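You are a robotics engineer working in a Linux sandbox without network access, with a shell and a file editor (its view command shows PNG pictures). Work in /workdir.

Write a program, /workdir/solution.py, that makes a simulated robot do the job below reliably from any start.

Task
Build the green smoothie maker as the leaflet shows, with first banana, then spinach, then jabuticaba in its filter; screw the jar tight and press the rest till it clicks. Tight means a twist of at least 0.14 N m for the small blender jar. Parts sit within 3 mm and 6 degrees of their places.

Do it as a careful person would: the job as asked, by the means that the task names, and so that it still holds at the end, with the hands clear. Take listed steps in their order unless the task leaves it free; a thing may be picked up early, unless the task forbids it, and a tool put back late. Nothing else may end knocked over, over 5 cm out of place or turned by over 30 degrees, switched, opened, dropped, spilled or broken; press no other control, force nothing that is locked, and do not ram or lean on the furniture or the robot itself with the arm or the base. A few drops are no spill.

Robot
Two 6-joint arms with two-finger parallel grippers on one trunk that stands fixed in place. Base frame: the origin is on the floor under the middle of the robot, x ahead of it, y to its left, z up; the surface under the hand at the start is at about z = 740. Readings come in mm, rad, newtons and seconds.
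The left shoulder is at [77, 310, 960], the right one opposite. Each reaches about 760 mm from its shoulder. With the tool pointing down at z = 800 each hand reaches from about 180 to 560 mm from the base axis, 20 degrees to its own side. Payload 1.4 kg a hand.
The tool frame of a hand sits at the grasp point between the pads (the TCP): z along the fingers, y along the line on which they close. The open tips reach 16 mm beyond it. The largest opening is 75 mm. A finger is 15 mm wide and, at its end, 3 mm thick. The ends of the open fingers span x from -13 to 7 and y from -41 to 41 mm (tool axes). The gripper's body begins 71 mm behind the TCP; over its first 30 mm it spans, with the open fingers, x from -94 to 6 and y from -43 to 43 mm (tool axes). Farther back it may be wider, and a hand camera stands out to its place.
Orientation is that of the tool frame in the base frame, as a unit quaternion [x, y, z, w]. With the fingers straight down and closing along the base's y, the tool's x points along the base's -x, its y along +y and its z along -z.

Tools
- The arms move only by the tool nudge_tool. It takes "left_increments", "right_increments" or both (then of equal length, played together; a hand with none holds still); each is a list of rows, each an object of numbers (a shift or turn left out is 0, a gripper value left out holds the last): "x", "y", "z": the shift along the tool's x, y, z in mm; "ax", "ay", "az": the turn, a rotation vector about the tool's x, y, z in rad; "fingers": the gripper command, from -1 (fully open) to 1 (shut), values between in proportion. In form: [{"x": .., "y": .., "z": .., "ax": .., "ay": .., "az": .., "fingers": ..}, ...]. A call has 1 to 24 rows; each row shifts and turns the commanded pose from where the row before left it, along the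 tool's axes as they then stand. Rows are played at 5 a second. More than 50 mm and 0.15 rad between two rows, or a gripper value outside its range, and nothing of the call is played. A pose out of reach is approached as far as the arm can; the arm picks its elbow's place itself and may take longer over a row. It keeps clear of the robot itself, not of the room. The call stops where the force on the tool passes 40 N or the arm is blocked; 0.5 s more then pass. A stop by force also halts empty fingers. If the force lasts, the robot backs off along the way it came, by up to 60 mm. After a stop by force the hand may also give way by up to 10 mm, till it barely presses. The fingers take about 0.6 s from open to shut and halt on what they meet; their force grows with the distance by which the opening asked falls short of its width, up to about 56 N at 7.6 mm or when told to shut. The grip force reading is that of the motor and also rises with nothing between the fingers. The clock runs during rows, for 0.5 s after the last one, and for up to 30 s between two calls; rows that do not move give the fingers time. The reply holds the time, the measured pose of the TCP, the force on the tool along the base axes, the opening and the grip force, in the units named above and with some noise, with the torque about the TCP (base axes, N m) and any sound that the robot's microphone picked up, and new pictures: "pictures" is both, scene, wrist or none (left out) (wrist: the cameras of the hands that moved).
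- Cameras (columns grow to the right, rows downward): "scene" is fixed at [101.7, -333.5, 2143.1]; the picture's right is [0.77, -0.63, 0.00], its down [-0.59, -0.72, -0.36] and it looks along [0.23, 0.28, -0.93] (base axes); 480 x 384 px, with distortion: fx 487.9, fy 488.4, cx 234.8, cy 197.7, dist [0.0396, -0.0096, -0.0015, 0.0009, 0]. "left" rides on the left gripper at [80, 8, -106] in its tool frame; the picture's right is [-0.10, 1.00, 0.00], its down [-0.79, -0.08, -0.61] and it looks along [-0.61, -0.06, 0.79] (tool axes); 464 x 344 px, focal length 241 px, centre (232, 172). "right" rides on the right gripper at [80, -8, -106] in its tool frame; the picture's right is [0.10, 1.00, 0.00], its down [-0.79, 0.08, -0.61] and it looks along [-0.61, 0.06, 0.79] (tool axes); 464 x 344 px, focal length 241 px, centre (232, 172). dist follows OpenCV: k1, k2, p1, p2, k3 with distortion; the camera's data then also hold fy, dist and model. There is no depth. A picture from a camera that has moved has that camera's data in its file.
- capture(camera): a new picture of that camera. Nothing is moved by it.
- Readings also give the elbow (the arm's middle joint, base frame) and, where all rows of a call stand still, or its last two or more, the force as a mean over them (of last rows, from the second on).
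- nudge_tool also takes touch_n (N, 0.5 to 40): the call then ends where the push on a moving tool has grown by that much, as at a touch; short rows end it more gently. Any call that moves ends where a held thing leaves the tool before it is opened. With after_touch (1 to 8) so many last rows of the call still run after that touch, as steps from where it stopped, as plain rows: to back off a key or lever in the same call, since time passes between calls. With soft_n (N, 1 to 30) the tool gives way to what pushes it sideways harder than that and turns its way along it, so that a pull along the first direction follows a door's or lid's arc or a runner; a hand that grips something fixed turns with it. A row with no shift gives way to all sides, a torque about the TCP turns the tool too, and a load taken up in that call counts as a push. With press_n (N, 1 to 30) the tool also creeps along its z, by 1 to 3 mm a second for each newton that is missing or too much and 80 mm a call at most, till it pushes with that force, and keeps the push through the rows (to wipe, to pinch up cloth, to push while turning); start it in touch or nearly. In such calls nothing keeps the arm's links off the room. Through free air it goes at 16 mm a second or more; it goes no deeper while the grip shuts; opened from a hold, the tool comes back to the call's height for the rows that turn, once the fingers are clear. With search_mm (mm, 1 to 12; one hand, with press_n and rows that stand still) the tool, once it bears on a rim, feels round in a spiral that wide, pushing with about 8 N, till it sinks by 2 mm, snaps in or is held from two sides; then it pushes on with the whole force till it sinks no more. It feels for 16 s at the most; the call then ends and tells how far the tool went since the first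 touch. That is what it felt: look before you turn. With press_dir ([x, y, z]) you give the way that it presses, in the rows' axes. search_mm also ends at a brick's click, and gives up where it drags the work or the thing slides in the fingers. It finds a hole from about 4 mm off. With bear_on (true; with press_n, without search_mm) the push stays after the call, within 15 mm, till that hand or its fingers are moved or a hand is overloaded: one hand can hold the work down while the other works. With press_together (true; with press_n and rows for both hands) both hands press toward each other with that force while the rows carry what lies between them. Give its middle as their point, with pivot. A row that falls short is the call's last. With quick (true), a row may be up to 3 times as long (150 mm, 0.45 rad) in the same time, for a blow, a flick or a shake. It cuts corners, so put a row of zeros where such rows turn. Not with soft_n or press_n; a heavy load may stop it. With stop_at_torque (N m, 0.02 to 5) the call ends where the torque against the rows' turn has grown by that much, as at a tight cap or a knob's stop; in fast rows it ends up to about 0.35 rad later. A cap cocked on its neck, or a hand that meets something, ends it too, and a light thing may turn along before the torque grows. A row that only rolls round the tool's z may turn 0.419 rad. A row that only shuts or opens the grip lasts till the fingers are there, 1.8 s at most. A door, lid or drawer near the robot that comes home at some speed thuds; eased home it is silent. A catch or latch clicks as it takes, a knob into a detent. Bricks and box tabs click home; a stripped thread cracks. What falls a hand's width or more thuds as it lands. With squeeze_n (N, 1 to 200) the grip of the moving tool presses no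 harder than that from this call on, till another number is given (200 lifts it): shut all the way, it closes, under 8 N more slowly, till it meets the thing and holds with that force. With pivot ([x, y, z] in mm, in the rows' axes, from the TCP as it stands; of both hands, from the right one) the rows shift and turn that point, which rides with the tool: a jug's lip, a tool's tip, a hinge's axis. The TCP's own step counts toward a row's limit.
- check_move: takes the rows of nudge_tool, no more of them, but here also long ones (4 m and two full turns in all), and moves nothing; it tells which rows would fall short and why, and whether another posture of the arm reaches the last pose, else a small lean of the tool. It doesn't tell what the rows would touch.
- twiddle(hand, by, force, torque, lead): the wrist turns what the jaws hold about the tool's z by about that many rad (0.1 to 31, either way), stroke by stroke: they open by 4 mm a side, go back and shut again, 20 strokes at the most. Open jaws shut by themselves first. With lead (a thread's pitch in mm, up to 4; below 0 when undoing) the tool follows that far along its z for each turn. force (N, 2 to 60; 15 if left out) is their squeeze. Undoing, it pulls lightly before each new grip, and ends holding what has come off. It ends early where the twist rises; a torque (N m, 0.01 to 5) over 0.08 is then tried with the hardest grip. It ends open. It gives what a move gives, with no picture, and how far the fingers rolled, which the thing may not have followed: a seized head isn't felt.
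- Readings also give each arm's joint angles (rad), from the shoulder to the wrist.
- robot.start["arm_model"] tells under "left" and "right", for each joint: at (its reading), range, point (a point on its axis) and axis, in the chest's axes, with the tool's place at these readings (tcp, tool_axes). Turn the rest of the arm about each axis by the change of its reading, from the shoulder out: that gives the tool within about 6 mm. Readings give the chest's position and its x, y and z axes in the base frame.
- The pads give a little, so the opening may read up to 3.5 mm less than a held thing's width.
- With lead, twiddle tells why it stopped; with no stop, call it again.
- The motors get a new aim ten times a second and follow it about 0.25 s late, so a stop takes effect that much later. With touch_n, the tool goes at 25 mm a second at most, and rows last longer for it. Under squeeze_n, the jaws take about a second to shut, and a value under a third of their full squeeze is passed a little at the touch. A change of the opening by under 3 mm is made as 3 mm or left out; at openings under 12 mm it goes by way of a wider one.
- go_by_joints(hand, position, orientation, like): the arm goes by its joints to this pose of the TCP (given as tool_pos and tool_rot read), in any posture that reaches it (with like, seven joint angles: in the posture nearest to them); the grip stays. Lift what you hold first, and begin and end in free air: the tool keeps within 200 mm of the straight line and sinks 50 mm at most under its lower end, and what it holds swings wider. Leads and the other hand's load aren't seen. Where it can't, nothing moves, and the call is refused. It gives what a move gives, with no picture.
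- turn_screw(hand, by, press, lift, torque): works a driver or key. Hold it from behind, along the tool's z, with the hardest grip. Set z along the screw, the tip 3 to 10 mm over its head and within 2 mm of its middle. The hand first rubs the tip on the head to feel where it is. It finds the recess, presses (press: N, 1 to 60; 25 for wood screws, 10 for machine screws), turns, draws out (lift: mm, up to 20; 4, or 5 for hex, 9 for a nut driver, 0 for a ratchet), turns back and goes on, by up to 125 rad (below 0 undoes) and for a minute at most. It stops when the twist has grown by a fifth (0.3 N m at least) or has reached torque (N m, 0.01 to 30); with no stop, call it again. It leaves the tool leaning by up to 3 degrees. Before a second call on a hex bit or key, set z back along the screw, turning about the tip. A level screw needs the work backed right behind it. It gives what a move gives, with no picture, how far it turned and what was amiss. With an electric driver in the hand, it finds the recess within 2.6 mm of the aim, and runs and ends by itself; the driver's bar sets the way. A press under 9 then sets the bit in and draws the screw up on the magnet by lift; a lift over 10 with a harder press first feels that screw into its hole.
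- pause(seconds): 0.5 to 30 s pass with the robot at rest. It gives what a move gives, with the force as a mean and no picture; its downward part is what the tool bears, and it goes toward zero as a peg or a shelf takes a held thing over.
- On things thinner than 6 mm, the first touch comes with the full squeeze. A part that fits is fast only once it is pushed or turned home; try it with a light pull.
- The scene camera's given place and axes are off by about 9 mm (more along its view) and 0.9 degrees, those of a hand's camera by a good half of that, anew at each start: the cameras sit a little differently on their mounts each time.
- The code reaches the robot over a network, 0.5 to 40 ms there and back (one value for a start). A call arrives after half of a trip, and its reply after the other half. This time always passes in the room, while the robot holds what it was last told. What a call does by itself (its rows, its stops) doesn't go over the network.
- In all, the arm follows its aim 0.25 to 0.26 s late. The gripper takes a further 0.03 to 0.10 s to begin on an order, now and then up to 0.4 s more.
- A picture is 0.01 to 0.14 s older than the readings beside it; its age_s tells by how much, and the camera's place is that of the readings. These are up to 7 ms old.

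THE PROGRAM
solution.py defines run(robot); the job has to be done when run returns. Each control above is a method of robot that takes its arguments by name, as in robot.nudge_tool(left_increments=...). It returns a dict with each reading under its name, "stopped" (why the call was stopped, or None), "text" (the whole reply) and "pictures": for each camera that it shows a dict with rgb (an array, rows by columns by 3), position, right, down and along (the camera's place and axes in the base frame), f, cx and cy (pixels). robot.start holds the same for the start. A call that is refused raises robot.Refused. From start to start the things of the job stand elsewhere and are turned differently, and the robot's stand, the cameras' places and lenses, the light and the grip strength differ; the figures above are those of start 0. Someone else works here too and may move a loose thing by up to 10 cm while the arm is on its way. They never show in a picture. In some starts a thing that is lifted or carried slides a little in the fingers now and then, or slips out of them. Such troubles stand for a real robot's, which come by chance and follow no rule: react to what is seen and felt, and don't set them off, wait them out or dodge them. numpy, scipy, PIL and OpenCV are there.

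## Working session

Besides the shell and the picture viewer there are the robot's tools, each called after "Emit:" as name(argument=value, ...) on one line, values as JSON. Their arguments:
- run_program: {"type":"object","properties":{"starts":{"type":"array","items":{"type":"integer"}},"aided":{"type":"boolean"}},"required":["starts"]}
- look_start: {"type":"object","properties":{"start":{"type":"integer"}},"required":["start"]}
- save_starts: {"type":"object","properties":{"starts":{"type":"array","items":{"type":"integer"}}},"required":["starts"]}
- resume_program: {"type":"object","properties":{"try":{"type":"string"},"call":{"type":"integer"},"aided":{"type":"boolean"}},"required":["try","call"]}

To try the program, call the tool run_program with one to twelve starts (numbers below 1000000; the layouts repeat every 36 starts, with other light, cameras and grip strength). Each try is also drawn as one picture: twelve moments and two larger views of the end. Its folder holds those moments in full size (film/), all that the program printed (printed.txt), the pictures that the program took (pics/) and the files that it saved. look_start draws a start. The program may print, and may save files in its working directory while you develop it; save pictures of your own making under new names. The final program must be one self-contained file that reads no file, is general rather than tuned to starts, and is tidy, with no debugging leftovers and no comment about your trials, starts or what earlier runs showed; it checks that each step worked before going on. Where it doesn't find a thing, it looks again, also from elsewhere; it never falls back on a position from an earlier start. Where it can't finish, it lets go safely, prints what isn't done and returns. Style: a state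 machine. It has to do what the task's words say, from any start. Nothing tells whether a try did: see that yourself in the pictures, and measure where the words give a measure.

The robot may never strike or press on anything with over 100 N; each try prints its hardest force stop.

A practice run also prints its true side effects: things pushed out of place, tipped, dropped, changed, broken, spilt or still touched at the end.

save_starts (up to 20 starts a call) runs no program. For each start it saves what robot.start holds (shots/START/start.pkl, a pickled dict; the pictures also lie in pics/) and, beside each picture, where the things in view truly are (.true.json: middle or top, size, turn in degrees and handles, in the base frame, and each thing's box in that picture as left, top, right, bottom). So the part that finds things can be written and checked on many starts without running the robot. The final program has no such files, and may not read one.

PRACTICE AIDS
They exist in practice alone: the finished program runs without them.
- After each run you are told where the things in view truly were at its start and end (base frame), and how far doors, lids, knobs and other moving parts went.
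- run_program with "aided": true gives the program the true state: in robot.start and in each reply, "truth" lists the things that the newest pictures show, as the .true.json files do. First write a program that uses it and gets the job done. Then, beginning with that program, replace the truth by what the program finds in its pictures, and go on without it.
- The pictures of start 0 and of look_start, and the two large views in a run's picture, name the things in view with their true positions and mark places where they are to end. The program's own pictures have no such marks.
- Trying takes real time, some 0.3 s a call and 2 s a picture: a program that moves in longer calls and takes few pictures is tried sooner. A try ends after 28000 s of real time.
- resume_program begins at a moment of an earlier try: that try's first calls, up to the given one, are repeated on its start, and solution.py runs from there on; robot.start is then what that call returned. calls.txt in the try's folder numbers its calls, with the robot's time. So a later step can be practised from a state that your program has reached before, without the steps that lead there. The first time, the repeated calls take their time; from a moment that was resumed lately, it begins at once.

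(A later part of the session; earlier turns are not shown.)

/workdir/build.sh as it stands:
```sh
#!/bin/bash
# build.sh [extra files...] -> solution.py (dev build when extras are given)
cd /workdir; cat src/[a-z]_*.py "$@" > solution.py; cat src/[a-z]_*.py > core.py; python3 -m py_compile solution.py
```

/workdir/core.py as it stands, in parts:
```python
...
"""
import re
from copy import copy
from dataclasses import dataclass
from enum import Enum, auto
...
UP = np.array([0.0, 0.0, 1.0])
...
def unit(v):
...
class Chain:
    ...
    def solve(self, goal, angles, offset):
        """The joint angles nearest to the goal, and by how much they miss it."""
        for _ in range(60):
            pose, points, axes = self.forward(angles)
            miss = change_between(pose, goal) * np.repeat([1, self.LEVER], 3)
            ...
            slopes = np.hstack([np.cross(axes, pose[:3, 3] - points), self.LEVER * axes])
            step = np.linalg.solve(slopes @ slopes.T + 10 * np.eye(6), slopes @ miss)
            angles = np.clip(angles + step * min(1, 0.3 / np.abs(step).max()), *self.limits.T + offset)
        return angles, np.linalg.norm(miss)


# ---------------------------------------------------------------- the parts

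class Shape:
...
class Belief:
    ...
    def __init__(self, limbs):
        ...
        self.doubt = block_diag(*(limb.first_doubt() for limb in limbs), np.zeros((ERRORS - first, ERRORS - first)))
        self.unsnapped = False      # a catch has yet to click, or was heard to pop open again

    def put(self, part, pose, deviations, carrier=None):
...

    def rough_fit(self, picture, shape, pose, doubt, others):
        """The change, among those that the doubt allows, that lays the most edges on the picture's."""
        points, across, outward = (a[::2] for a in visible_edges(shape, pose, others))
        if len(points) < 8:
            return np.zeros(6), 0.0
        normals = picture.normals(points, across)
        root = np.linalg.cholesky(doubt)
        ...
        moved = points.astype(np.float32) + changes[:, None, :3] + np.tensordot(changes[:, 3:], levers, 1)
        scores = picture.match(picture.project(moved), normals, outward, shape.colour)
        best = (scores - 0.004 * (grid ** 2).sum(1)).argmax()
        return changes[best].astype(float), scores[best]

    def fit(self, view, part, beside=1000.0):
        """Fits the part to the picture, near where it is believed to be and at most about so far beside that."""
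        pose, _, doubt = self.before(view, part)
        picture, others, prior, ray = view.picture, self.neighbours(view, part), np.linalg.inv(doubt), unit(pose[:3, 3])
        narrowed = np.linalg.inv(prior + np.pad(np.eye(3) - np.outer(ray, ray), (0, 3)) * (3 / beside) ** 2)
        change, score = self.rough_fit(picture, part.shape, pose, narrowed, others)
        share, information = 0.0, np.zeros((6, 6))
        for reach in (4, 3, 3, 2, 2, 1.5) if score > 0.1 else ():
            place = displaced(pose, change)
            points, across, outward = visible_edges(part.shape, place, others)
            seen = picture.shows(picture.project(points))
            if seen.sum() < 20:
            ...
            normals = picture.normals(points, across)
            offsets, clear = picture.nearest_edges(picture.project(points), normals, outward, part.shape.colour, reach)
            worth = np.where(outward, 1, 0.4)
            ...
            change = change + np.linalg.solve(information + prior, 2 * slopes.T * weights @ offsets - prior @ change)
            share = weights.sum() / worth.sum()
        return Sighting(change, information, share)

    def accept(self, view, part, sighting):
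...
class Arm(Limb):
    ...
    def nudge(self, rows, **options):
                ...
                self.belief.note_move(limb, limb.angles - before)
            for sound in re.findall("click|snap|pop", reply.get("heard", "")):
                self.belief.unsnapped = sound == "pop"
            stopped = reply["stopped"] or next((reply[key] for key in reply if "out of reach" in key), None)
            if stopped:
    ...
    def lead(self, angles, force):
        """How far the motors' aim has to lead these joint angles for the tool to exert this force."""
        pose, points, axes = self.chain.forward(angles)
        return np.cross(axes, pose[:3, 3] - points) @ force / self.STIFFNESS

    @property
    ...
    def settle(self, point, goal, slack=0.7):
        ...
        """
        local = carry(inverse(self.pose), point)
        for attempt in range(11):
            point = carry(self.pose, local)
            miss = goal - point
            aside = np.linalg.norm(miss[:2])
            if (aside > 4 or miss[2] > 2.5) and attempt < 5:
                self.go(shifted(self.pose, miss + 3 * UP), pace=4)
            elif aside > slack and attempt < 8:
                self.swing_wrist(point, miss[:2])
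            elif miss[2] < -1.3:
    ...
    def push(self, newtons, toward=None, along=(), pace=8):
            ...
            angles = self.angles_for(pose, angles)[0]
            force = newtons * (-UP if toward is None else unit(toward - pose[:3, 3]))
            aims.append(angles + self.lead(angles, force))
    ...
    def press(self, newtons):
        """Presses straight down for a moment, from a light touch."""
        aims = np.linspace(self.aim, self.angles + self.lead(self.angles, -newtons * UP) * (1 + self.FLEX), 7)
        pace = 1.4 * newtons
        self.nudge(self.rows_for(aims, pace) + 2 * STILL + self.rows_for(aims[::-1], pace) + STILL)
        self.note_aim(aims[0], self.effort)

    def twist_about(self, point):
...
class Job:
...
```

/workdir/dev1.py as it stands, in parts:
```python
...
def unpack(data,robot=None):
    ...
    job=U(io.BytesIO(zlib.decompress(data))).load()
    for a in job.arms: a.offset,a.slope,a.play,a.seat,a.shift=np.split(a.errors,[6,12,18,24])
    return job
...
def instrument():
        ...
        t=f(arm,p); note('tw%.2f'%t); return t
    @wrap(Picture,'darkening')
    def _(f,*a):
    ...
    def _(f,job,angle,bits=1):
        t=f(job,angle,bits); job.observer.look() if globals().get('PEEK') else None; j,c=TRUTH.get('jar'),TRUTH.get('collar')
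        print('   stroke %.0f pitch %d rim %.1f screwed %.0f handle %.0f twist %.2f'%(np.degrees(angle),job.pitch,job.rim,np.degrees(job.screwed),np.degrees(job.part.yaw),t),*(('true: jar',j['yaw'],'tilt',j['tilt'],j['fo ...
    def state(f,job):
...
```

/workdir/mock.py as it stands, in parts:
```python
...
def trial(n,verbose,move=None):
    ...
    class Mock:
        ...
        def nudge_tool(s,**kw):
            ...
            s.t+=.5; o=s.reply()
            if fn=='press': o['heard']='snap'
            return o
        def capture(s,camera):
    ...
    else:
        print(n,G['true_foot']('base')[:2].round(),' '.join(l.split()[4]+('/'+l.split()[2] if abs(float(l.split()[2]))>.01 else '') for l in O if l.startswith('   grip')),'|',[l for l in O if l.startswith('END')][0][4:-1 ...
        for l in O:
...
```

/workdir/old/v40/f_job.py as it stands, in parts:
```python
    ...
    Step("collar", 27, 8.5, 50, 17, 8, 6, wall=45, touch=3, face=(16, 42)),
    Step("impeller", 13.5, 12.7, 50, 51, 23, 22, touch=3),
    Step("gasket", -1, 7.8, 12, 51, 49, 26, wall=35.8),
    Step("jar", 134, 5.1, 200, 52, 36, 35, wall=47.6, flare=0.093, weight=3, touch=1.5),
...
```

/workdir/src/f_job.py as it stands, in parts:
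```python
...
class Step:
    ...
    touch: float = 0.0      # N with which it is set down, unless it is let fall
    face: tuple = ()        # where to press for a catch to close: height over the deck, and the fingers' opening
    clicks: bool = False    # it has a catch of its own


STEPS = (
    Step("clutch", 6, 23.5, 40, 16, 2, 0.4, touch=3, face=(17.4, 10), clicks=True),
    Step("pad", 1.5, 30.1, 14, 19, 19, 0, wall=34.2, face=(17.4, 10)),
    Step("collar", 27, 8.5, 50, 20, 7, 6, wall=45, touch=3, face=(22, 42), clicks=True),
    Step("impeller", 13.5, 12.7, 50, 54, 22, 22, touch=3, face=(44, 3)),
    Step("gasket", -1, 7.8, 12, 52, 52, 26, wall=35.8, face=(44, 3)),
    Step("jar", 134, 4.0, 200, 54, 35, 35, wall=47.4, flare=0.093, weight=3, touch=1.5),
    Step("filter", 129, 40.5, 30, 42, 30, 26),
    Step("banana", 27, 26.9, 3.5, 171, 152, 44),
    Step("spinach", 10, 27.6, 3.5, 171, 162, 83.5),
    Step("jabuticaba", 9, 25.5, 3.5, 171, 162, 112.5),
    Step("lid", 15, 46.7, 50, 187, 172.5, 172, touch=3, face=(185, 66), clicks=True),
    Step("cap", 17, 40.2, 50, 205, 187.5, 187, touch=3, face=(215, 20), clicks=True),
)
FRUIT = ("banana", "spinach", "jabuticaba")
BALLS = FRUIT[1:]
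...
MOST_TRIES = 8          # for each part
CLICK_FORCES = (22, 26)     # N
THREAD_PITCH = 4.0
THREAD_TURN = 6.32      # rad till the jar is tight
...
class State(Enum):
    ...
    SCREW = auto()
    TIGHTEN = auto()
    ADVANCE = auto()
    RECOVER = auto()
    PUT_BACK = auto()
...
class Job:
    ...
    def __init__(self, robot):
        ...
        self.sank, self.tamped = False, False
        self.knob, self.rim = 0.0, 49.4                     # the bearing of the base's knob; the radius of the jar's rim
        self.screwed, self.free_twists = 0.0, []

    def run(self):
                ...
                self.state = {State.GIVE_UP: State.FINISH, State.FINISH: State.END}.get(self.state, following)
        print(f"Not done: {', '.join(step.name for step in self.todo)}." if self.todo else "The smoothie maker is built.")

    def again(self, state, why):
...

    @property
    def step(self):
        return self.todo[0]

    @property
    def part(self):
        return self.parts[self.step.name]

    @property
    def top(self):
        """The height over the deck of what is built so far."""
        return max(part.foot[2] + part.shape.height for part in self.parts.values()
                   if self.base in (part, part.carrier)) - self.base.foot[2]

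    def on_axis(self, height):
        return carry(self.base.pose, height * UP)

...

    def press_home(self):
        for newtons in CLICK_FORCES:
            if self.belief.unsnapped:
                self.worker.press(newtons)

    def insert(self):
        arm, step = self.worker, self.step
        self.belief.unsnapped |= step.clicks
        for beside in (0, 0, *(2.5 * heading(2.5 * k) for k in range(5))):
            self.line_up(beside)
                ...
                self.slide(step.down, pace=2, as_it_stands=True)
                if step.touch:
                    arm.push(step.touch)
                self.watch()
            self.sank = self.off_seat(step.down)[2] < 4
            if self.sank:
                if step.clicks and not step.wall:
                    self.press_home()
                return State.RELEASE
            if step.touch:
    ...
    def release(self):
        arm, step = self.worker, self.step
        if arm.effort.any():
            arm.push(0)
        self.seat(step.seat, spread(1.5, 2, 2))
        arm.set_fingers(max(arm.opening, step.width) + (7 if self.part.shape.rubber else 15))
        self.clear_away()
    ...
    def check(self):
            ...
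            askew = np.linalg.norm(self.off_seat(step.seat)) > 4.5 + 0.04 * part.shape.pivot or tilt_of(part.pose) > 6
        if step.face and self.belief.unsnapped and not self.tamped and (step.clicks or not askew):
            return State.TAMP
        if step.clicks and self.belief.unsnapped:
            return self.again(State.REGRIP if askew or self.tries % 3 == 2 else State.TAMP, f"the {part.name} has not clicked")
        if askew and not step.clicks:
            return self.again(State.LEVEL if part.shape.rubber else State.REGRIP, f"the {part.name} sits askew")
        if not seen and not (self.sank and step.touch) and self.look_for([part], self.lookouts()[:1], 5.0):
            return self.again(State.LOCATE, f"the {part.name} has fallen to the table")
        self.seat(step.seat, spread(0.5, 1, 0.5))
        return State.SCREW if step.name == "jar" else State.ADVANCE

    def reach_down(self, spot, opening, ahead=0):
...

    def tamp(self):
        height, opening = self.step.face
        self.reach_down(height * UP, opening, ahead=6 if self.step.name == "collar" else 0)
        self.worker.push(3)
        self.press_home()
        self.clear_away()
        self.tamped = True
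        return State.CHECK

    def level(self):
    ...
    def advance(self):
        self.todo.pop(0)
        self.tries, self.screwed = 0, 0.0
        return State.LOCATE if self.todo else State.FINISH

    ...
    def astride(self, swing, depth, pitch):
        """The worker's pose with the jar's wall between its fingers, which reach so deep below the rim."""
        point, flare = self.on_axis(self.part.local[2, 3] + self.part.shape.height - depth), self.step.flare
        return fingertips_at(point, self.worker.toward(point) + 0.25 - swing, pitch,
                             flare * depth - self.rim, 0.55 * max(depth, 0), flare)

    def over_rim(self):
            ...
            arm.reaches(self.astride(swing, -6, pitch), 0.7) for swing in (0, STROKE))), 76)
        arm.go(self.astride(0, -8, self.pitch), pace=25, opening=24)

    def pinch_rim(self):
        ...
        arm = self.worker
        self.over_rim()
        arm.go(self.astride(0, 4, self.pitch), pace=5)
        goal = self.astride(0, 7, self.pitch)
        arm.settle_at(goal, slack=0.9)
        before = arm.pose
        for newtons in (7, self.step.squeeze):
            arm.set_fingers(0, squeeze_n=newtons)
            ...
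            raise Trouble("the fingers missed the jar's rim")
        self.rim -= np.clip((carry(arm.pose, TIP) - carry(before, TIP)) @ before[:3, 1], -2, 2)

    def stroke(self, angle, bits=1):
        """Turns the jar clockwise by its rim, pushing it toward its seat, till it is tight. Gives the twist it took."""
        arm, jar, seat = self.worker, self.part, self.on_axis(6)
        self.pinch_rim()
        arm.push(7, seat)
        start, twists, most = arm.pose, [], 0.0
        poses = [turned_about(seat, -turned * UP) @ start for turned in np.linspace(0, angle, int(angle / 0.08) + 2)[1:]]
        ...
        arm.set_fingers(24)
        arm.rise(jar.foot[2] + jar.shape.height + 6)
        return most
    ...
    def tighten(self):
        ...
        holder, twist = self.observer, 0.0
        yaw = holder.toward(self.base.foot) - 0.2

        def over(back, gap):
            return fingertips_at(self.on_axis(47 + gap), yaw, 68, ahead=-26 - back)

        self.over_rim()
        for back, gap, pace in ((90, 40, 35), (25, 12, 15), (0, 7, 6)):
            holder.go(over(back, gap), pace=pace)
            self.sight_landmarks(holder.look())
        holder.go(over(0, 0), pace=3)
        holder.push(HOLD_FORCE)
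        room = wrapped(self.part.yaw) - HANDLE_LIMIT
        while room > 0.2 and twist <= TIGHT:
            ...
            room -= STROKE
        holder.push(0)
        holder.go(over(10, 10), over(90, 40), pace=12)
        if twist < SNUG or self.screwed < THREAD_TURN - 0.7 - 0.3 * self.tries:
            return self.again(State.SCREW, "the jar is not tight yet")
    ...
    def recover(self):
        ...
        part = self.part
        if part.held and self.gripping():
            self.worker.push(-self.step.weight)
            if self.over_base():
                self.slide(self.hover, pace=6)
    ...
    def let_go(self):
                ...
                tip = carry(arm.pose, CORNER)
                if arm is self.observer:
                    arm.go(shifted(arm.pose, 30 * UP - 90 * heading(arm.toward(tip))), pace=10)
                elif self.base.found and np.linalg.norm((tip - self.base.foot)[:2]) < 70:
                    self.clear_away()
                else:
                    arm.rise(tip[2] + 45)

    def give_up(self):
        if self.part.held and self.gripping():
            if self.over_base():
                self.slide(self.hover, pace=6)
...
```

```bash
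cd /workdir && for s in 1 2 5; do echo "## $s"; grep -n -B7 -A3 "pop" runs/040_start$s/log.txt | grep -v "look" | tail -9 | cut -c1-170; done
```

```text
## 1
97-== CHECK pad #107 t179 try0
--
264-  #317 t463 r {'squeeze_n': 200} f [2. 1. 0.5] w 3.0 gf 57.6 |  tw0.05
265-  stroke 60 pitch 56 screwed 111 handle -177 False before: jar 178.0 tilt 0 34.0 coll -125.0 6.0
267-  #330 t490 r {'squeeze_n': 200} f [1. -0.3 -0.2] w 3.5 gf 58.0 |  tw-0.02
268-  stroke 60 pitch 56 screwed 166 handle 128 False before: jar 117.0 tilt 0 33.0 coll -125.0 6.0
270:  #343 t518 r {'squeeze_n': 200} f [2.5 -0.2 2.5] w 2.3 gf 58.0 | heard: pop
271-screw: the fingers missed the jar's rim
272-== RECOVER jar #343 t518 try0
## 2
244-  jar est [0.6 0.8 34.9] tilt 0.9 | err [0.6 1.2 -1.1] true tilt 0 yaw -58
245-== SCREW jar #282 t404 try0
249-  handle None -> 134 true -58.0 base -82.0
251:  #293 t420 r {'squeeze_n': 200} f [0.2 0. 0. ] w 3.0 gf 50.7 | heard: pop tw0.03
252-  stroke 60 pitch 56 screwed 55 handle 79 False before: jar -121.0 tilt 0 34.0 coll -124.0 6.0
254-  #306 t448 r {'squeeze_n': 200} f [1.7 1.2 0.8] w 2.9 gf 51.2 |  tw0.05
## 5
267-  jar est [0.3 -1.6 35.5] tilt 1.0 | err [0.4 -0.5 -0.5] true tilt 0 yaw -69
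268-== SCREW jar #319 t448 try0
272-  handle None -> -70 true -69.0 base -123.0
274:  #330 t463 r {'squeeze_n': 200} f [1.2 -0.2 0. ] w 3.4 gf 56.8 | heard: pop tw0.03
275-  stroke 60 pitch 56 screwed 55 handle -125 False before: jar -132.0 tilt 0 34.0 coll -122.0 6.0
277-  #343 t490 r {'squeeze_n': 200} f [-0.1 -1.3 0.7] w 3.5 gf 57.0 |  tw-0.03
```

```bash
cd /workdir && ls old; for s in 1 2 5 3; do echo "## $s"; awk '/^== INSERT jar/{on=1} /^== SCREW|^== FACE/{if(on&&n++>0)exit} on' runs/040_start$s/log.txt | grep -v "look" | head -16 | cut -c1-150; done
```

```text
dev0_ctx5.py
fit0.py
kin.py
src1
src_ctx5
t1.py
t2.py
t3.py
t4.py
t5.py
t6.py
t7.py
t8.py
t9.py
v40
v43
## 1
== INSERT jar #277 t405 try0
  jar est [1.1 3.2 56.1] tilt 0.5 | err [2.5 0.4 -1.9] true tilt 1 yaw -67
  jar est [0.7 1.3 50.6] tilt 0.2 | err [3.1 -0.6 -1.4] true tilt 1 yaw -67
  jar est [0.6 0.1 52.6] tilt 0.4 | err [1.9 -0.8 -1.4] true tilt 2 yaw -67
  jar est [-1.5 -1.4 34.6] tilt 0.2 | err [1.1 -1.1 -2.4] true tilt 2 yaw -66
== RELEASE jar #289 t416 try0
== CHECK jar #293 t423 try0
  jar est [0.  0.5 35.6] tilt 1.2 | err [0.3 1. -0.4] true tilt 0 yaw -64
== SCREW jar #295 t423 try0
  handle None -> -66 true -64.0 base -81.0
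  #304 t436 r {'squeeze_n': 200} f [-0.7 -0.8 0. ] w 3.0 gf 58.1 |  tw-0.01
  stroke 60 pitch 56 screwed 55 handle -121 False before: jar -123.0 tilt 0 35.0 coll -125.0 6.0
  #317 t463 r {'squeeze_n': 200} f [2. 1. 0.5] w 3.0 gf 57.6 |  tw0.05
  stroke 60 pitch 56 screwed 111 handle -177 False before: jar 178.0 tilt 0 34.0 coll -125.0 6.0
  #330 t490 r {'squeeze_n': 200} f [1. -0.3 -0.2] w 3.5 gf 58.0 |  tw-0.02
  stroke 60 pitch 56 screwed 166 handle 128 False before: jar 117.0 tilt 0 33.0 coll -125.0 6.0
## 2
== INSERT jar #264 t385 try0
  jar est [-0.3 0.3 52.7] tilt 0.5 | err [2.8 -0.8 -1.3] true tilt 1 yaw -61
  jar est [0.5 0.5 50.2] tilt 0.2 | err [2.7 -0.5 -1.8] true tilt 1 yaw -61
  jar est [0.9 1.3 51.4] tilt 0.5 | err [3.1 0.3 -1.6] true tilt 1 yaw -61
  jar est [1.4 -2. 34.4] tilt 0.4 | err [3.5 -2.1 -2.6] true tilt 2 yaw -61
== RELEASE jar #276 t397 try0
== CHECK jar #280 t404 try0
  jar est [0.6 0.8 34.9] tilt 0.9 | err [0.6 1.2 -1.1] true tilt 0 yaw -58
== SCREW jar #282 t404 try0
  handle None -> 134 true -58.0 base -82.0
  #293 t420 r {'squeeze_n': 200} f [0.2 0. 0. ] w 3.0 gf 50.7 | heard: pop tw0.03
  stroke 60 pitch 56 screwed 55 handle 79 False before: jar -121.0 tilt 0 34.0 coll -124.0 6.0
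  #306 t448 r {'squeeze_n': 200} f [1.7 1.2 0.8] w 2.9 gf 51.2 |  tw0.05
  stroke 60 pitch 56 screwed 110 handle 24 False before: jar -180.0 tilt 0 34.0 coll -124.0 6.0
  #319 t476 r {'squeeze_n': 200} f [-2.1 -1. -0.4] w 2.9 gf 50.8 |  tw-0.04
  stroke 60 pitch 56 screwed 165 handle -31 False before: jar 122.0 tilt 0 33.0 coll -124.0 6.0
## 5
== INSERT jar #296 t418 try0
  jar est [-4.1 2.1 51.3] tilt 5.7 | err [-0.5 2.9 2.3] true tilt 1 yaw -71
  jar est [1.5 -3.4 50.4] tilt 4.5 | err [8.3 -1.5 1.4] true tilt 6 yaw -70
  jar est [0.6 -3.7 52.8] tilt 0.5 | err [3.1 -0.9 0.8] true tilt 2 yaw -71
  jar est [0.4 -1.3 51.3] tilt 0.2 | err [2. -0.4 0.3] true tilt 2 yaw -71
  jar est [0.9 -0.1 37.9] tilt 0.2 | err [2.8 -1.1 0.9] true tilt 2 yaw -70
== RELEASE jar #313 t441 try0
== CHECK jar #317 t448 try0
  jar est [0.3 -1.6 35.5] tilt 1.0 | err [0.4 -0.5 -0.5] true tilt 0 yaw -69
== SCREW jar #319 t448 try0
  handle None -> -70 true -69.0 base -123.0
  #330 t463 r {'squeeze_n': 200} f [1.2 -0.2 0. ] w 3.4 gf 56.8 | heard: pop tw0.03
  stroke 60 pitch 56 screwed 55 handle -125 False before: jar -132.0 tilt 0 34.0 coll -122.0 6.0
  #343 t490 r {'squeeze_n': 200} f [-0.1 -1.3 0.7] w 3.5 gf 57.0 |  tw-0.03
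  stroke 60 pitch 56 screwed 112 handle 178 False before: jar 163.0 tilt 0 35.0 coll -124.0 8.0
  #354 t513 r {'squeeze_n': 200} f [2.  1.6 -0.6] w 4.1 gf 57.2 |  tw0.06
## 3
== INSERT jar #266 t385 try0
  jar est [-2.7 1.7 46.7] tilt 1.0 | err [2.4 -4.3 -2.3] true tilt 1 yaw -68
  jar est [1.5 1.1 50.4] tilt 0.3 | err [3.2 -3. -2.6] true tilt 1 yaw -69
  jar est [1.3 1.4 52.5] tilt 0.4 | err [3. -1.7 -2.5] true tilt 1 yaw -69
  jar est [5.4 -2.2 37.5] tilt 4.1 | err [7.2 -2.3 0.5] true tilt 1 yaw -69
== RELEASE jar #278 t397 try0
== CHECK jar #282 t404 try0
  jar est [1.6 -1.7 34.7] tilt 0.9 | err [1.6 -1.7 -1.3] true tilt 0 yaw -68
== SCREW jar #284 t404 try0
  handle None -> -66 true -68.0 base -81.0
  #295 t420 r {'squeeze_n': 200} f [4.1 2. 0.3] w 3.5 gf 52.8 |  tw0.04
  stroke 60 pitch 56 screwed 55 handle -121 False before: jar -126.0 tilt 0 35.0 coll -124.0 6.0
  #308 t447 r {'squeeze_n': 200} f [0.9 0.8 0.4] w 3.5 gf 53.0 |  tw0.08
  stroke 60 pitch 56 screwed 111 handle -177 False before: jar 173.0 tilt 0 34.0 coll -124.0 6.0
  #320 t472 r {'squeeze_n': 200} f [-0.6 -0.4 -0.1] w 3.7 gf 53.3 |  tw0.07
  stroke 60 pitch 56 screwed 167 handle 127 False before: jar 112.0 tilt 0 33.0 coll -124.0 6.0
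```

```bash
cd /workdir && for s in 10 11 12 13 14 15; do echo "## $s"; awk '/^== INSERT jar/{on=1} /^== SCREW|^== FACE/{exit} on' runs/043_start$s/log.txt | grep -v "look" | tail -9 | cut -c1-150; done; cat t_calls.py
```

```text
## 10
== INSERT jar #297 t447 try0
  jar est [-0.1 1.8 62.1] tilt 0.7 | err [-1.  0.2 -1.9] true tilt 1 yaw -110
  settle [1.2 1.6 8.1] -> [-0.3 -0.1 0.4] 9
  jar est [-0.2 -0.7 55.1] tilt 0.9 | err [-1.1 -0.4 -0.9] true tilt 1 yaw -110
  #312 t469 r f [0.5 0.5 2.3] w 5.4 gf 52.4 | heard: pop
  jar est [-1.9 -2.2 34.2] tilt 0.6 | err [0.2 -1.8 -1.8] true tilt 0 yaw -110
== RELEASE jar #314 t469 try0
== CHECK jar #318 t476 try0
  jar est [-0.1 -1.6 34.9] tilt 0.9 | err [2. -1.2 -0.1] true tilt 0 yaw -110
## 11
  jar est [3.8 -0.9 47.3] tilt 1.4 | err [-3.4 1.6 -0.7] true tilt 2 yaw -108
  jar est [-2.6 0.1 50.5] tilt 0.5 | err [-3.7 2.5 0.5] true tilt 1 yaw -108
  settle [-1.2 -0.9 -3.5] -> [-0.5 -0.4 1.2] 6
  jar est [-2.3 0.8 54.9] tilt 0.8 | err [-4.8 3.3 -0.1] true tilt 1 yaw -109
  #351 t517 r f [1.2 1.5 -0.4] w 4.8 gf 58.8 | heard: pop
  jar est [-4.9 2.7 35.4] tilt 1.4 | err [-5.1 3.2 -0.6] true tilt 0 yaw -108
== RELEASE jar #354 t519 try0
== CHECK jar #358 t526 try0
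  jar est [-0.2 -0.7 36.5] tilt 0.3 | err [-0.4 -0.2 1.5] true tilt 0 yaw -108
## 12
  settle [-0.4 -0.  4.5] -> [-1.7 0.1 -0.9] 8
  jar est [-1.7 -0.7 52.9] tilt 0.3 | err [-0.5 2.1 -2.1] true tilt 1 yaw -77
  settle [-1.7 0.4 -1.1] -> [-0.2 0.4 0.8] 2
  jar est [-1.  0.1 54.7] tilt 0.5 | err [-0.8 2.9 -1.3] true tilt 1 yaw -77
  #352 t523 r f [0.2 -0.6 -1.2] w 4.7 gf 52.1 | heard: pop
  jar est [-3.2 0.5 35.3] tilt 0.4 | err [-1.7 2.4 -0.7] true tilt 1 yaw -76
== RELEASE jar #354 t523 try0
== CHECK jar #358 t529 try0
  jar est [-0.2 -0.6 35.2] tilt 0.9 | err [0.4 0.3 0.2] true tilt 0 yaw -76
## 13
== INSERT jar #287 t433 try0
  jar est [-1.  0. 55.7] tilt 0.1 | err [1.9 -2.3 1.7] true tilt 0 yaw -81
  #290 t438 r f [-0.1 0.3 -1.7] w 4.3 gf 56.8 | heard: pop
  jar est [0.3 -3.4 36.8] tilt 0.7 | err [2.2 -4.6 -0.2] true tilt 1 yaw -81
== RELEASE jar #293 t440 try0
== CHECK jar #297 t447 try0
  jar est [-0.1 -1.6 37.4] tilt 0.4 | err [0.2 -1.8 0.4] true tilt 0 yaw -80
## 14
  settle [1.6 0. -2.2] -> [0.8 0.9 -1.8] 8
  jar est [-0.1 1. 52.3] tilt 0.2 | err [-1.2 0.1 -1.7] true tilt 1 yaw -75
  settle [0.7 0.9 -1.7] -> [0.7 0.1 -1.7] 1
  jar est [0.3 0.4 52.4] tilt 0.3 | err [-0.9 0.6 -1.6] true tilt 1 yaw -75
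  #354 t519 r f [-1.7 -1.1 1.3] w 5.0 gf 54.4 | heard: pop
  jar est [-2. -0.9 34.3] tilt 0.0 | err [-1.1 0.2 -1.7] true tilt 1 yaw -75
== RELEASE jar #356 t519 try0
== CHECK jar #360 t526 try0
  jar est [0.9 -0.9 35.8] tilt 1.1 | err [0.8 0.2 0.8] true tilt 0 yaw -75
## 15
  settle [-0. -0.2 3.8] -> [-0.9 0. -2.3] 10
  jar est [-1.2 -0.9 51. ] tilt 0.5 | err [-0.7 -0.2 0. ] true tilt 0 yaw -73
  settle [-1.2 0.1 -2.9] -> [0.3 -1.2 0.6] 8
  jar est [0.2 -0.9 53.6] tilt 0.5 | err [-0.3 -0.2 -1.4] true tilt 0 yaw -73
  #323 t472 r f [0.5 0.8 3.1] w 5.0 gf 52.4 | heard: pop
  jar est [-0.8 -1.7 34.8] tilt 0.5 | err [-0.3 -1.1 -0.2] true tilt 0 yaw -73
== RELEASE jar #325 t472 try0
== CHECK jar #329 t478 try0
  jar est [0.3 -1.5 36.6] tilt 0.9 | err [0.5 -0.9 1.6] true tilt 0 yaw -74
import sys,pickle,glob,numpy as np
np.set_printoptions(precision=3,suppress=True,linewidth=200)
run=glob.glob('runs/%s*'%sys.argv[1])[0]; a,b=int(sys.argv[2]),int(sys.argv[3])
for c in pickle.load(open(run+'/calls.pkl','rb')):
    if a<=c[0]<=b and c[1]!='capture':
        o=c[3]; s='left' if 'left_increments' in c[2] else 'right'
        print(c[0],s[0],len(c[2][s+'_increments']),o[s+'_tool_pos'],np.array(o[s+'_joint angles'])[[0,1,3,4,5,6]],'f',o[s+'_ft_force'],o.get('heard',''))
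```

```bash
cd /workdir && python3 - <<'E'
import re
def sub(path, pairs):
    s=open(path).read()
    for a,b in pairs:
        assert s.count(a)==1,(path,a,s.count(a))
        s=s.replace(a,b)
    open(path,'w').write(s)

sub('src/a_geometry.py',[
("import re\nfrom copy","import re\nfrom contextlib import suppress\nfrom copy"),
('''        for _ in range(60):
            pose, points, axes = self.forward(angles)''','''        low, high = self.limits.T + offset
        for _ in range(60):
            pose, points, axes = self.forward(angles)'''),
('''            step = np.linalg.solve(slopes @ slopes.T + 10 * np.eye(6), slopes @ miss)
            angles = np.clip(angles + step * min(1, 0.3 / np.abs(step).max()), *self.limits.T + offset)
''','''            step = np.linalg.solve(slopes @ slopes.T + 10 * np.eye(6), slopes @ miss)
            slopes[np.where(step < 0, angles <= low, angles >= high)] = 0
            step = np.linalg.solve(slopes @ slopes.T + 10 * np.eye(6), slopes @ miss)
            if np.abs(step).max() < 1e-5:
                break
            angles = np.clip(angles + step * min(1, 0.3 / np.abs(step).max()), low, high)
'''),
])

sub('src/d_belief.py',[
("        self.unsnapped = False      # a catch has yet to click, or was heard to pop open again\n",
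 "        self.sounds = []        # of catches, since the last part was done: they snap shut and pop open\n"),
('''    def rough_fit(self, picture, shape, pose, doubt, others):
        """The change, among those that the doubt allows, that lays the most edges on the picture's."""
        points, across, outward = (a[::2] for a in visible_edges(shape, pose, others))
        if len(points) < 8:
            return np.zeros(6), 0.0
''','''    def rough_fits(self, picture, shape, pose, doubt, others):
        """The changes, among those that the doubt allows, that best lay the edges on the colour's and on any."""
        points, across, outward = (a[::2] for a in visible_edges(shape, pose, others))
        if len(points) < 8:
            return []
'''),
('''        scores = picture.match(picture.project(moved), normals, outward, shape.colour)
        best = (scores - 0.004 * (grid ** 2).sum(1)).argmax()
        return changes[best].astype(float), scores[best]

    def fit(self, view, part, beside=1000.0):
        """Fits the part to the picture, near where it is believed to be and at most about so far beside that."""
        pose, _, doubt = self.before(view, part)
        picture, others, prior, ray = view.picture, self.neighbours(view, part), np.linalg.inv(doubt), unit(pose[:3, 3])
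        narrowed = np.linalg.inv(prior + np.pad(np.eye(3) - np.outer(ray, ray), (0, 3)) * (3 / beside) ** 2)
        change, score = self.rough_fit(picture, part.shape, pose, narrowed, others)
        share, information = 0.0, np.zeros((6, 6))
        for reach in (4, 3, 3, 2, 2, 1.5) if score > 0.1 else ():
            place = displaced(pose, change)
            points, across, outward = visible_edges(part.shape, place, others)
''','''        spots, found = picture.project(moved), set()
        for coloured in (outward, np.zeros_like(outward)):
            scores = picture.match(spots, normals, coloured, shape.colour)
            best = (scores - 0.004 * (grid ** 2).sum(1)).argmax()
            if scores[best] > 0.1:
                found.add(best)
        return [changes[best].astype(float) for best in found]

    def fit(self, view, part, beside=1000.0):
        """Fits the part to the picture, near where it is believed to be and at most about so far beside that."""
        pose, _, doubt = self.before(view, part)
        picture, others, prior, ray = view.picture, self.neighbours(view, part), np.linalg.inv(doubt), unit(pose[:3, 3])
        narrowed = np.linalg.inv(prior + np.pad(np.eye(3) - np.outer(ray, ray), (0, 3)) * (3 / beside) ** 2)
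        sightings = [self.fine_fit(picture, part.shape, pose, prior, others, change)
                     for change in self.rough_fits(picture, part.shape, pose, narrowed, others)]
        return max(sightings, key=lambda sighting: sighting.share, default=Sighting(np.zeros(6), np.zeros((6, 6))))

    def fine_fit(self, picture, shape, pose, prior, others, change):
        information = np.zeros((6, 6))
        for reach in (4, 3, 3, 2, 2, 1.5):
            place = displaced(pose, change)
            points, across, outward = visible_edges(shape, place, others)
'''),
("picture.nearest_edges(picture.project(points), normals, outward, part.shape.colour, reach)","picture.nearest_edges(picture.project(points), normals, outward, shape.colour, reach)"),
('''            share = weights.sum() / worth.sum()
        return Sighting(change, information, share)
''','''        return Sighting(change, information, weights.sum() / worth.sum())
'''),
])

sub('src/e_arm.py',[
('''            for sound in re.findall("click|snap|pop", reply.get("heard", "")):
                self.belief.unsnapped = sound == "pop"
''','''            self.belief.sounds += re.findall("snap|pop", reply.get("heard", ""))
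'''),
('''for the tool to exert this force."""
        pose, points, axes = self.chain.forward(angles)
        return np.cross(axes, pose[:3, 3] - points) @ force / self.STIFFNESS
''','''for the fingertips to exert this force."""
        pose, points, axes = self.chain.forward(angles + self.error(angles))
        return np.cross(axes, carry(pose @ self.tool, TIP) - points) @ force / self.STIFFNESS
'''),
('''        local = carry(inverse(self.pose), point)
        for attempt in range(11):
            point = carry(self.pose, local)
            miss = goal - point
            aside = np.linalg.norm(miss[:2])
            if (aside > 4 or miss[2] > 2.5) and attempt < 5:
                self.go(shifted(self.pose, miss + 3 * UP), pace=4)
            elif aside > slack and attempt < 8:
''','''        local, above = carry(inverse(self.pose), point), shifted(self.pose, goal - point + 3 * UP)
        for attempt in range(14):
            point = carry(self.pose, local)
            miss = goal - point
            aside = np.linalg.norm(miss[:2])
            if (aside > 4 or miss[2] > 2.5) and attempt < 6:
                self.go(self.leaned(above, goal + 3 * UP, 0.58), pace=4)
            elif aside > slack and attempt < 10:
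'''),
("unit(toward - pose[:3, 3]))","unit(toward - carry(pose, TIP)))"),
('''        """Presses straight down for a moment, from a light touch."""''','''        """Presses straight down for a moment, from a light touch. A hard press may be cut short as a blocked move."""'''),
('''        self.nudge(self.rows_for(aims, pace) + 2 * STILL + self.rows_for(aims[::-1], pace) + STILL)
        self.note_aim(aims[0], self.effort)
''','''        with suppress(Trouble):
            self.nudge(self.rows_for(aims, pace) + 2 * STILL + self.rows_for(aims[::-1], pace) + STILL)
            self.note_aim(aims[0], self.effort)
'''),
])
E
cat > t_dir.py <<'E'
import sys,pickle,glob,numpy as np
exec(open('core.py').read()+open('dev1.py').read())
import builtins; print=builtins.print
for run in sorted(glob.glob('runs/043*')):
    L=pickle.load(open(run+'/looks.pkl','rb')); out=[]
    for name in ('clutch','lid','cap'):
        J=None
        for l in L:
            j=unpack(l['job'])
            if j.todo and j.step.name==name and j.state is State.INSERT: J=j
        if not J: continue
        a=J.worker; q=a.angles; F=-17*UP
        pose,pts,ax=a.chain.forward(q+a.error(q)); Jt=np.cross(ax,carry(pose@a.tool,TIP)-pts)
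        p0,pt0,ax0=a.chain.forward(q); old=np.cross(ax0,p0[:3,3]-pt0)@F/a.STIFFNESS*(1+a.FLEX)
        C=np.diag((1+a.FLEX)/a.STIFFNESS); R=turn(-a.toward(J.base.foot)*UP)
        out.append('%s %s'%(name,R@np.linalg.solve(Jt.T@C@Jt,Jt.T@old)))
    print(run[-7:],*out)
E
./build.sh dev1.py && python3 t_dir.py
```

```text
start10 clutch [  0.3  -0.3 -16.9] lid [  0.2  -0.2 -16.8]
start11 clutch [ -1.4  -0.  -17.3] lid [ -0.7  -0.  -17.4] cap [  0.1   0.1 -16.8]
start12 clutch [ -0.6  -0.1 -17.1] lid [ -0.3  -0.1 -17.1] cap [  0.1   0.1 -16.9]
start13 clutch [ -0.2   0.  -17. ] lid [ -0.1   0.  -17. ] cap [  0.5  -0.  -16.6]
start14 clutch [ -0.4   0.1 -17.1] lid [ -0.1   0.  -17.1] cap [  0.2   0.1 -16.8]
start15 clutch [ -0.5  -0.1 -17.1] lid [ -0.2  -0.1 -17.1] cap [  0.5   0.2 -16.6]
```

```bash
cd /workdir && cat > ed.py <<'E'
def sub(path, pairs):
    s=open(path).read()
    for a,b in pairs:
        assert s.count(a)==1,(path,a,s.count(a))
        s=s.replace(a,b)
    open(path,'w').write(s)
E
python3 - <<'E'
from ed import sub
sub('src/f_job.py',[
('''    face: tuple = ()        # where to press for a catch to close: height over the deck, and the fingers' opening
    clicks: bool = False    # it has a catch of its own
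''','''    sound: str = ""         # that tells that it is fast; the jar's thread takes it with a jerk that may pop the collar
    bare: tuple = ()        # the parts whose catches can be pressed from above once it is in

    @property
    def clicks(self):
        return self.sound == "snap"
'''),
('touch=3, face=(17.4, 10), clicks=True)','touch=3, sound="snap", bare=("clutch",))'),
('wall=34.2, face=(17.4, 10))','wall=34.2, bare=("clutch",))'),
('touch=3, face=(22, 42), clicks=True)','touch=3, sound="snap", bare=("collar", "clutch"))'),
('touch=3, face=(44, 3))','touch=3)'),
('wall=35.8, face=(44, 3))','wall=35.8)'),
('200, 54, 35, 35, wall=47.4, flare=0.093, weight=3, touch=1.5)','200, 54, 39, 35.5, wall=47.4, flare=0.093, weight=3, sound="pop")'),
('27.6, 3.5, 171, 162, 83.5','27.6, 3.5, 168, 168, 83.5'),
('25.5, 3.5, 171, 162, 112.5','25.5, 3.5, 168, 168, 112.5'),
('touch=3, face=(185, 66), clicks=True)','touch=3, sound="snap", bare=("lid",))'),
('touch=3, face=(215, 20), clicks=True),\n)\n','''touch=3, sound="snap", bare=("lid", "cap")),
)
# Where to press a part for its catch to close: height over the deck, the fingers' opening, and how far ahead.
FACES = {"clutch": (17.4, 10, 0), "collar": (22, 42, 6), "lid": (185, 66, 0), "cap": (215, 20, 0)}
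'''),
("CLICK_FORCES = (22, 26)     # N\n","CLICK_FORCES = (12, 17, 22, 26)     # N\nRIM_RADIUS = 49.4       # of the jar\n"),
("    TIGHTEN = auto()\n","    TIGHTEN = auto()\n    REFASTEN = auto()   # close a catch that has popped open\n"),
('''        self.knob, self.rim = 0.0, 49.4                     # the bearing of the base's knob; the radius of the jar's rim
        self.screwed, self.free_twists = 0.0, []
''','''        self.left_open = 0                                  # catches of earlier parts
        self.knob = 0.0                                     # its bearing on the base
        self.felt = np.zeros(3)                             # how far beside its seen place the fingers feel the jar
        self.screwed, self.free_twists = 0.0, []
'''),
('''        print(f"Not done: {', '.join(step.name for step in self.todo)}." if self.todo else "The smoothie maker is built.")
''','''        undone = [step.name for step in self.todo] + ["a catch that has popped open"] * (self.left_open > 0)
        print(f"Not done: {', '.join(undone)}." if undone else "The smoothie maker is built.")
'''),
('''    def on_axis(self, height):
''','''    @property
    def caught(self):
        return self.step.sound in self.belief.sounds

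    @property
    def open_catches(self):
        """How many catches, up to that of the present part, have yet to click or have popped open again."""
        sounds = self.belief.sounds
        return max(self.left_open + self.step.clicks + sounds.count("pop") - sounds.count("snap"), 0)

    def on_axis(self, height):
'''),
('''    def press_home(self):
        for newtons in CLICK_FORCES:
            if self.belief.unsnapped:
                self.worker.press(newtons)
''','''    def press_home(self, arm):
        """Presses harder and harder, till a catch is heard to close."""
        snaps = self.belief.sounds.count("snap")
        for newtons in CLICK_FORCES:
            if self.open_catches and self.belief.sounds.count("snap") == snaps:
                arm.press(newtons)
'''),
("        self.belief.unsnapped |= step.clicks\n",""),
('''            self.sank = self.off_seat(step.down)[2] < 4
            if self.sank:
                if step.clicks and not step.wall:
                    self.press_home()
''','''            self.sank = self.caught or self.off_seat(step.down)[2] < 4
            if self.sank:
                if step.clicks and not step.wall:
                    self.press_home(arm)
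'''),
('''            if step.touch:
                arm.push(-step.weight)
''','''            if step.touch:
                arm.push(0)
'''),
('''        if arm.effort.any():
            arm.push(0)
        self.seat(step.seat, spread(1.5, 2, 2))
''','''        if arm.effort[2] < 0:
            arm.push(0)
        self.seat(step.seat, spread(1.5, 2, 2))
'''),
('''        if step.face and self.belief.unsnapped and not self.tamped and (step.clicks or not askew):
            return State.TAMP
        if step.clicks and self.belief.unsnapped:
            return self.again(State.REGRIP if askew or self.tries % 3 == 2 else State.TAMP, f"the {part.name} has not clicked")
        if askew and not step.clicks:
            return self.again(State.LEVEL if part.shape.rubber else State.REGRIP, f"the {part.name} sits askew")
        if not seen and not (self.sank and step.touch) and self.look_for([part], self.lookouts()[:1], 5.0):
            return self.again(State.LOCATE, f"the {part.name} has fallen to the table")
        self.seat(step.seat, spread(0.5, 1, 0.5))
        return State.SCREW if step.name == "jar" else State.ADVANCE
''','''        if not self.caught:
            if not (seen or askew or self.sank and step.touch) and self.look_for([part], self.lookouts()[:1], 5.0):
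                return self.again(State.LOCATE, f"the {part.name} has fallen to the table")
            if step.clicks and not self.tamped:
                return State.TAMP
            if step.clicks:
                return self.again(State.REGRIP if askew or self.tries % 3 == 2 else State.TAMP, f"the {part.name} has not clicked")
            if askew:
                return self.again(State.LEVEL if part.shape.rubber else State.REGRIP, f"the {part.name} sits askew")
        self.seat(step.seat, spread(0.5, 1, 0.5))
        if step.name == "jar":
            return State.SCREW
        return State.REFASTEN if self.open_catches and self.belief.sounds else State.ADVANCE
'''),
('''    def tamp(self):
        height, opening = self.step.face
        self.reach_down(height * UP, opening, ahead=6 if self.step.name == "collar" else 0)
        self.worker.push(3)
        self.press_home()
        self.clear_away()
        self.tamped = True
        return State.CHECK
''','''    def press_face(self, name):
        height, opening, ahead = FACES[name]
        self.reach_down(height * UP, opening, ahead)
        self.worker.push(3)
        self.press_home(self.worker)
        self.clear_away()

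    def tamp(self):
        self.press_face(self.step.name)
        self.sank, self.tamped = False, True
        return State.CHECK

    def over_collar(self, back, gap):
        """The left hand's pose beside the jar's neck, so far back from and above the collar's rim."""
        return fingertips_at(self.on_axis(47 + gap), self.arms[0].toward(self.base.foot) - 0.2, 68, ahead=-26 - back)

    def touch_collar(self):
        arm = self.arms[0]
        arm.travel(self.over_collar(90, 40), opening=OPEN)
        for back, gap, pace in ((25, 12, 15), (0, 7, 6), (0, 0, 3)):
            self.sight_landmarks(arm.look())
            arm.go(self.over_collar(back, gap), pace=pace)
        arm.push(3)

    def leave_collar(self):
        self.arms[0].push(0)
        self.arms[0].go(self.over_collar(10, 10), self.over_collar(90, 40), pace=12)

    def refasten(self):
        """A catch closes only under a press on its own part, so each part that may have popped gets one."""
        for _ in range(2):
            if self.open_catches and self.parts["impeller"].carrier is self.base:
                self.touch_collar()
                self.press_home(self.arms[0])
                self.leave_collar()
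                self.observe()
            for name in self.step.bare:
                if self.open_catches:
                    self.press_face(name)
        return State.ADVANCE
'''),
('''        self.todo.pop(0)
        self.tries, self.screwed = 0, 0.0
''','''        self.left_open, self.tries, self.screwed = self.open_catches, 0, 0.0
        self.belief.sounds.clear()
        self.todo.pop(0)
'''),
('''        point, flare = self.on_axis(self.part.local[2, 3] + self.part.shape.height - depth), self.step.flare
        return fingertips_at(point, self.worker.toward(point) + 0.25 - swing, pitch,
                             flare * depth - self.rim, 0.55 * max(depth, 0), flare)
''','''        point, flare = self.on_axis(self.part.local[2, 3] + self.part.shape.height - depth) + self.felt, self.step.flare
        return fingertips_at(point, self.worker.toward(point) + 0.25 - swing, pitch,
                             flare * max(depth, 0) - RIM_RADIUS, 0.55 * max(depth, 0), flare)
'''),
('''        arm.go(self.astride(0, -8, self.pitch), pace=25, opening=24)
''','''        pose = self.astride(0, -18, self.pitch)
        arm.go(arm.leaned(pose, carry(pose, CORNER), 0.62), pace=25, opening=24)
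'''),
('''        before = arm.pose
        for newtons''','''        for newtons'''),
('''        self.rim -= np.clip((carry(arm.pose, TIP) - carry(before, TIP)) @ before[:3, 1], -2, 2)
''','''        across = unit(goal[:3, 1] * (1, 1, 0))
        self.felt += across * np.clip(0.7 * (carry(arm.pose, TIP) - carry(goal, TIP)) @ across, -2, 2)
'''),
('''        arm, jar, seat = self.worker, self.part, self.on_axis(6)
        self.pinch_rim()
''','''        self.pinch_rim()
        arm, jar, seat = self.worker, self.part, self.on_axis(6) + self.felt
'''),
("arm.rise(jar.foot[2] + jar.shape.height + 6)","arm.rise(jar.foot[2] + jar.shape.height + 18)"),
('''        yaw = holder.toward(self.base.foot) - 0.2

        def over(back, gap):
            return fingertips_at(self.on_axis(47 + gap), yaw, 68, ahead=-26 - back)

        self.over_rim()
        for back, gap, pace in ((90, 40, 35), (25, 12, 15), (0, 7, 6)):
            holder.go(over(back, gap), pace=pace)
            self.sight_landmarks(holder.look())
        holder.go(over(0, 0), pace=3)
        holder.push(HOLD_FORCE)
''','''        self.over_rim()
        self.touch_collar()
        self.press_home(holder)
        holder.push(HOLD_FORCE)
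'''),
('''        holder.push(0)
        holder.go(over(10, 10), over(90, 40), pace=12)
''','''        self.press_home(holder)
        self.leave_collar()
'''),
('''        if part.held and self.gripping():
            self.worker.push(-self.step.weight)
''','''        if part.held and self.gripping() and not self.caught:
            self.worker.push(-self.step.weight)
'''),
('''        if self.part.held and self.gripping():
            if self.over_base():''','''        if self.part.held and self.gripping() and not self.caught:
            if self.over_base():'''),
])
sub('dev1.py',[("pitch %d rim %.1f screwed","pitch %d felt %s screwed"),("job.pitch,job.rim,","job.pitch,job.felt[:2],"),
("    for a in job.arms: a.offset","    job.__dict__.setdefault('felt',np.zeros(3)); job.__dict__.setdefault('left_open',0); job.belief.__dict__.setdefault('sounds',[])\n    for a in job.arms: a.offset"),
("    @wrap(Picture,'darkening')","    @wrap(Arm,'press')\n    def _(f,arm,n):\n        f(arm,n); print('   press',n,arm.side[0])\n    @wrap(Picture,'darkening')")])
sub('mock.py',[("            if fn=='press': o['heard']='snap'\n","""            if fn=='press' and fr.f_locals['newtons']>15: o['heard']='snap'
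            if job.todo and '-p' in sys.argv and (job.state.name=='RELEASE' and job.step.name in('pad','gasket','filter','lid','cap') or job.state.name=='SCREW') and 'pop' not in job.belief.sounds: o['heard']='pop'
""")])
E
./build.sh dev1.py && python3 mock.py 0 11 -p 2>&1 | cut -c1-330
```

```text
0 [553.   2.]  | t960 calls 712 looks 245 arms 143 CARRY pad {}
11 [538. -22.]  | t947 calls 710 looks 245 arms 144 CARRY pad {}
```

```bash
cd /workdir && python3 - <<'E'
from ed import sub
sub('src/f_job.py',[
('''                if arm is self.observer:
                    arm.go(shifted(arm.pose, 30 * UP - 90 * heading(arm.toward(tip))), pace=10)
                elif self.base.found and np.linalg.norm((tip - self.base.foot)[:2]) < 70:
                    self.clear_away()
                else:
                    arm.rise(tip[2] + 45)
''','''                if not self.base.found or np.linalg.norm((tip - self.base.foot)[:2]) > 70:
                    arm.rise(tip[2] + 45)
                elif tip[2] > self.on_axis(self.top - 80)[2]:
                    arm.rise(self.on_axis(self.top + 20)[2])
                else:
                    arm.go(shifted(arm.pose, 30 * UP - 90 * heading(arm.toward(tip))), pace=10)
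''')])
sub('mock.py',[("l.startswith('   grip')","l.startswith('  grip')")])
E
./build.sh dev1.py && python3 mock.py 11 -p -v 2>&1 | grep "^==\|press\|built\|Not\|^[a-z]" | awk '{printf "%s %s %s|",$1=="=="?"":$1,$2,$3}' | cut -c1-2500; echo; (python3 mock.py $(seq 0 17) -p > o1.txt 2>&1 &  python3 mock.py $(seq 18 35) -p > o2.txt 2>&1; wait); cat o1.txt o2.txt | cut -c1-250 | awk -F'|' '{print substr($1,1,18) $2}' | grep -v "{}$" | head -30; wc -l o1.txt o2.txt
```

```text
 SURVEY clutch| LOCATE clutch| GRASP clutch| CARRY clutch| INSERT clutch|press 12 l|press 17 l| RELEASE clutch| CHECK clutch| ADVANCE clutch| LOCATE pad| GRASP pad| CARRY pad| INSERT pad| RELEASE pad| CHECK pad| REFASTEN pad|press 12 l|press 17 l| ADVANCE pad| LOCATE collar| GRASP collar| CARRY collar| INSERT collar| RELEASE collar| CHECK collar| TAMP collar|press 12 l|press 17 l| CHECK collar| ADVANCE collar| LOCATE impeller| GRASP impeller| CARRY impeller| INSERT impeller| RELEASE impeller| CHECK impeller| ADVANCE impeller| LOCATE gasket| GRASP gasket| CARRY gasket| INSERT gasket| RELEASE gasket| CHECK gasket| REFASTEN gasket|press 12 l|press 17 l| ADVANCE gasket| LOCATE jar| GRASP jar| CARRY jar| INSERT jar| RELEASE jar| CHECK jar| SCREW jar| TIGHTEN jar|press 12 l|press 17 l| ADVANCE jar| LOCATE filter| GRASP filter| CARRY filter| INSERT filter| RELEASE filter| CHECK filter| REFASTEN filter|press 12 l|press 17 l| ADVANCE filter| LOCATE banana| GRASP banana| CARRY banana| INSERT banana| RELEASE banana| CHECK banana| ADVANCE banana| LOCATE spinach| GRASP spinach| CARRY spinach| INSERT spinach| RELEASE spinach| CHECK spinach| ADVANCE spinach| LOCATE jabuticaba| GRASP jabuticaba| CARRY jabuticaba| INSERT jabuticaba| RELEASE jabuticaba| CHECK jabuticaba| ADVANCE jabuticaba| LOCATE lid| GRASP lid| CARRY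 lid| INSERT lid|press 12 l|press 17 l| RELEASE lid| CHECK lid| REFASTEN lid|press 12 l|press 17 l| ADVANCE lid| LOCATE cap| GRASP cap| CARRY cap| INSERT cap|press 12 r|press 17 r| RELEASE cap| CHECK cap| REFASTEN cap|press 12 l|press 17 l| ADVANCE cap| FINISH #706|The smoothie maker|
Still running in the background as job /tmp/bash_jobs.1000/685c2a668fcc (pid 9933).
```

```bash
cd /workdir && cat > x_a.py <<'E'
STOP_AT='LOCATE filter'
def experiment(job):
    job.belief.sounds=['pop']; job.run()
E
sleep 120; cat o1.txt o2.txt | cut -c1-250 | awk -F'|' '{print substr($1,1,18) $2}' | grep -v "{}$" | head -30; wc -l o1.txt o2.txt; pgrep -f mock.py | wc -l
```

```text
  18 o1.txt
  18 o2.txt
  36 total
0
```

```bash
cd /workdir && python3 mk.py 043_start13 297 x_a.py
```

```text
runs/043_start13 (297, 'CHECK jar')
```

Emit:
resume_program(try="043_start13", call=297, aided=true)

```text
start 13: the program ran to its end; ended at 697 s after 122 calls; force stops 0; side effects: none; picture: runs/049_start13/film.png
truly, at the start (base frame, mm): green motor base middle [536.0, -23.0, 793.0], turned -84.0 degrees; jar pad middle [458.0, 383.0, 758.0], turned -85.0 degrees; impeller plate middle [352.0, 349.0, 759.0], turned -85.0 degrees; gasket middle [468.0, 248.0, 757.0], turned -85.0 degrees; filter tube middle [462.0, -394.0, 817.0], turned -94.0 degrees; banana chunk middle [348.0, -216.0, 768.0], turned -94.0 degrees; frozen spinach ball middle [343.0, -301.0, 764.0], turned -94.0 degrees; frozen jabuticaba middle [337.0, -386.0, 763.0], turned -94.0 degrees; drive clutch middle [356.0, 214.0, 756.0], turned -85.0 degrees; jar collar middle [565.0, 392.0, 769.0], turned -85.0 degrees; small blender jar middle [550.0, -273.0, 823.0], turned -94.0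 degrees; black jar lid middle [576.0, 257.0, 761.0], turned -85.0 degrees; filler cap middle [557.0, -400.0, 762.0], turned -94.0 degrees; grey draining board middle [463.0, 313.0, 747.0], turned -85.0 degrees; beige fruit board middle [448.0, -308.0, 746.0], turned -94.0 degrees
truly, at the end (base frame, mm): green motor base middle [536.0, -23.0, 793.0], turned -83.0 degrees; impeller plate middle [539.0, -23.0, 865.0], turned -142.0 degrees; gasket middle [540.0, -21.0, 860.0], turned -119.0 degrees; filter tube middle [462.0, -394.0, 817.0], turned -94.0 degrees; banana chunk middle [348.0, -216.0, 768.0], turned -94.0 degrees; frozen jabuticaba middle [337.0, -386.0, 763.0], turned -94.0 degrees; jar collar middle [540.0, -22.0, 859.0], turned -140.0 degrees; small blender jar middle [543.0, -41.0, 938.0], turned -82.0 degrees; black jar lid middle [576.0, 257.0, 761.0], turned -85.0 degrees; filler cap middle [557.0, -400.0, 762.0], turned -94.0 degrees; grey draining board middle [463.0, 313.0, 747.0], turned -85.0 degrees; beige fruit board middle [448.0, -308.0, 746.0], turned -94.0 degrees; blender leaflet middle [817.0, 234.0, 873.0], turned -87.0 degrees
```

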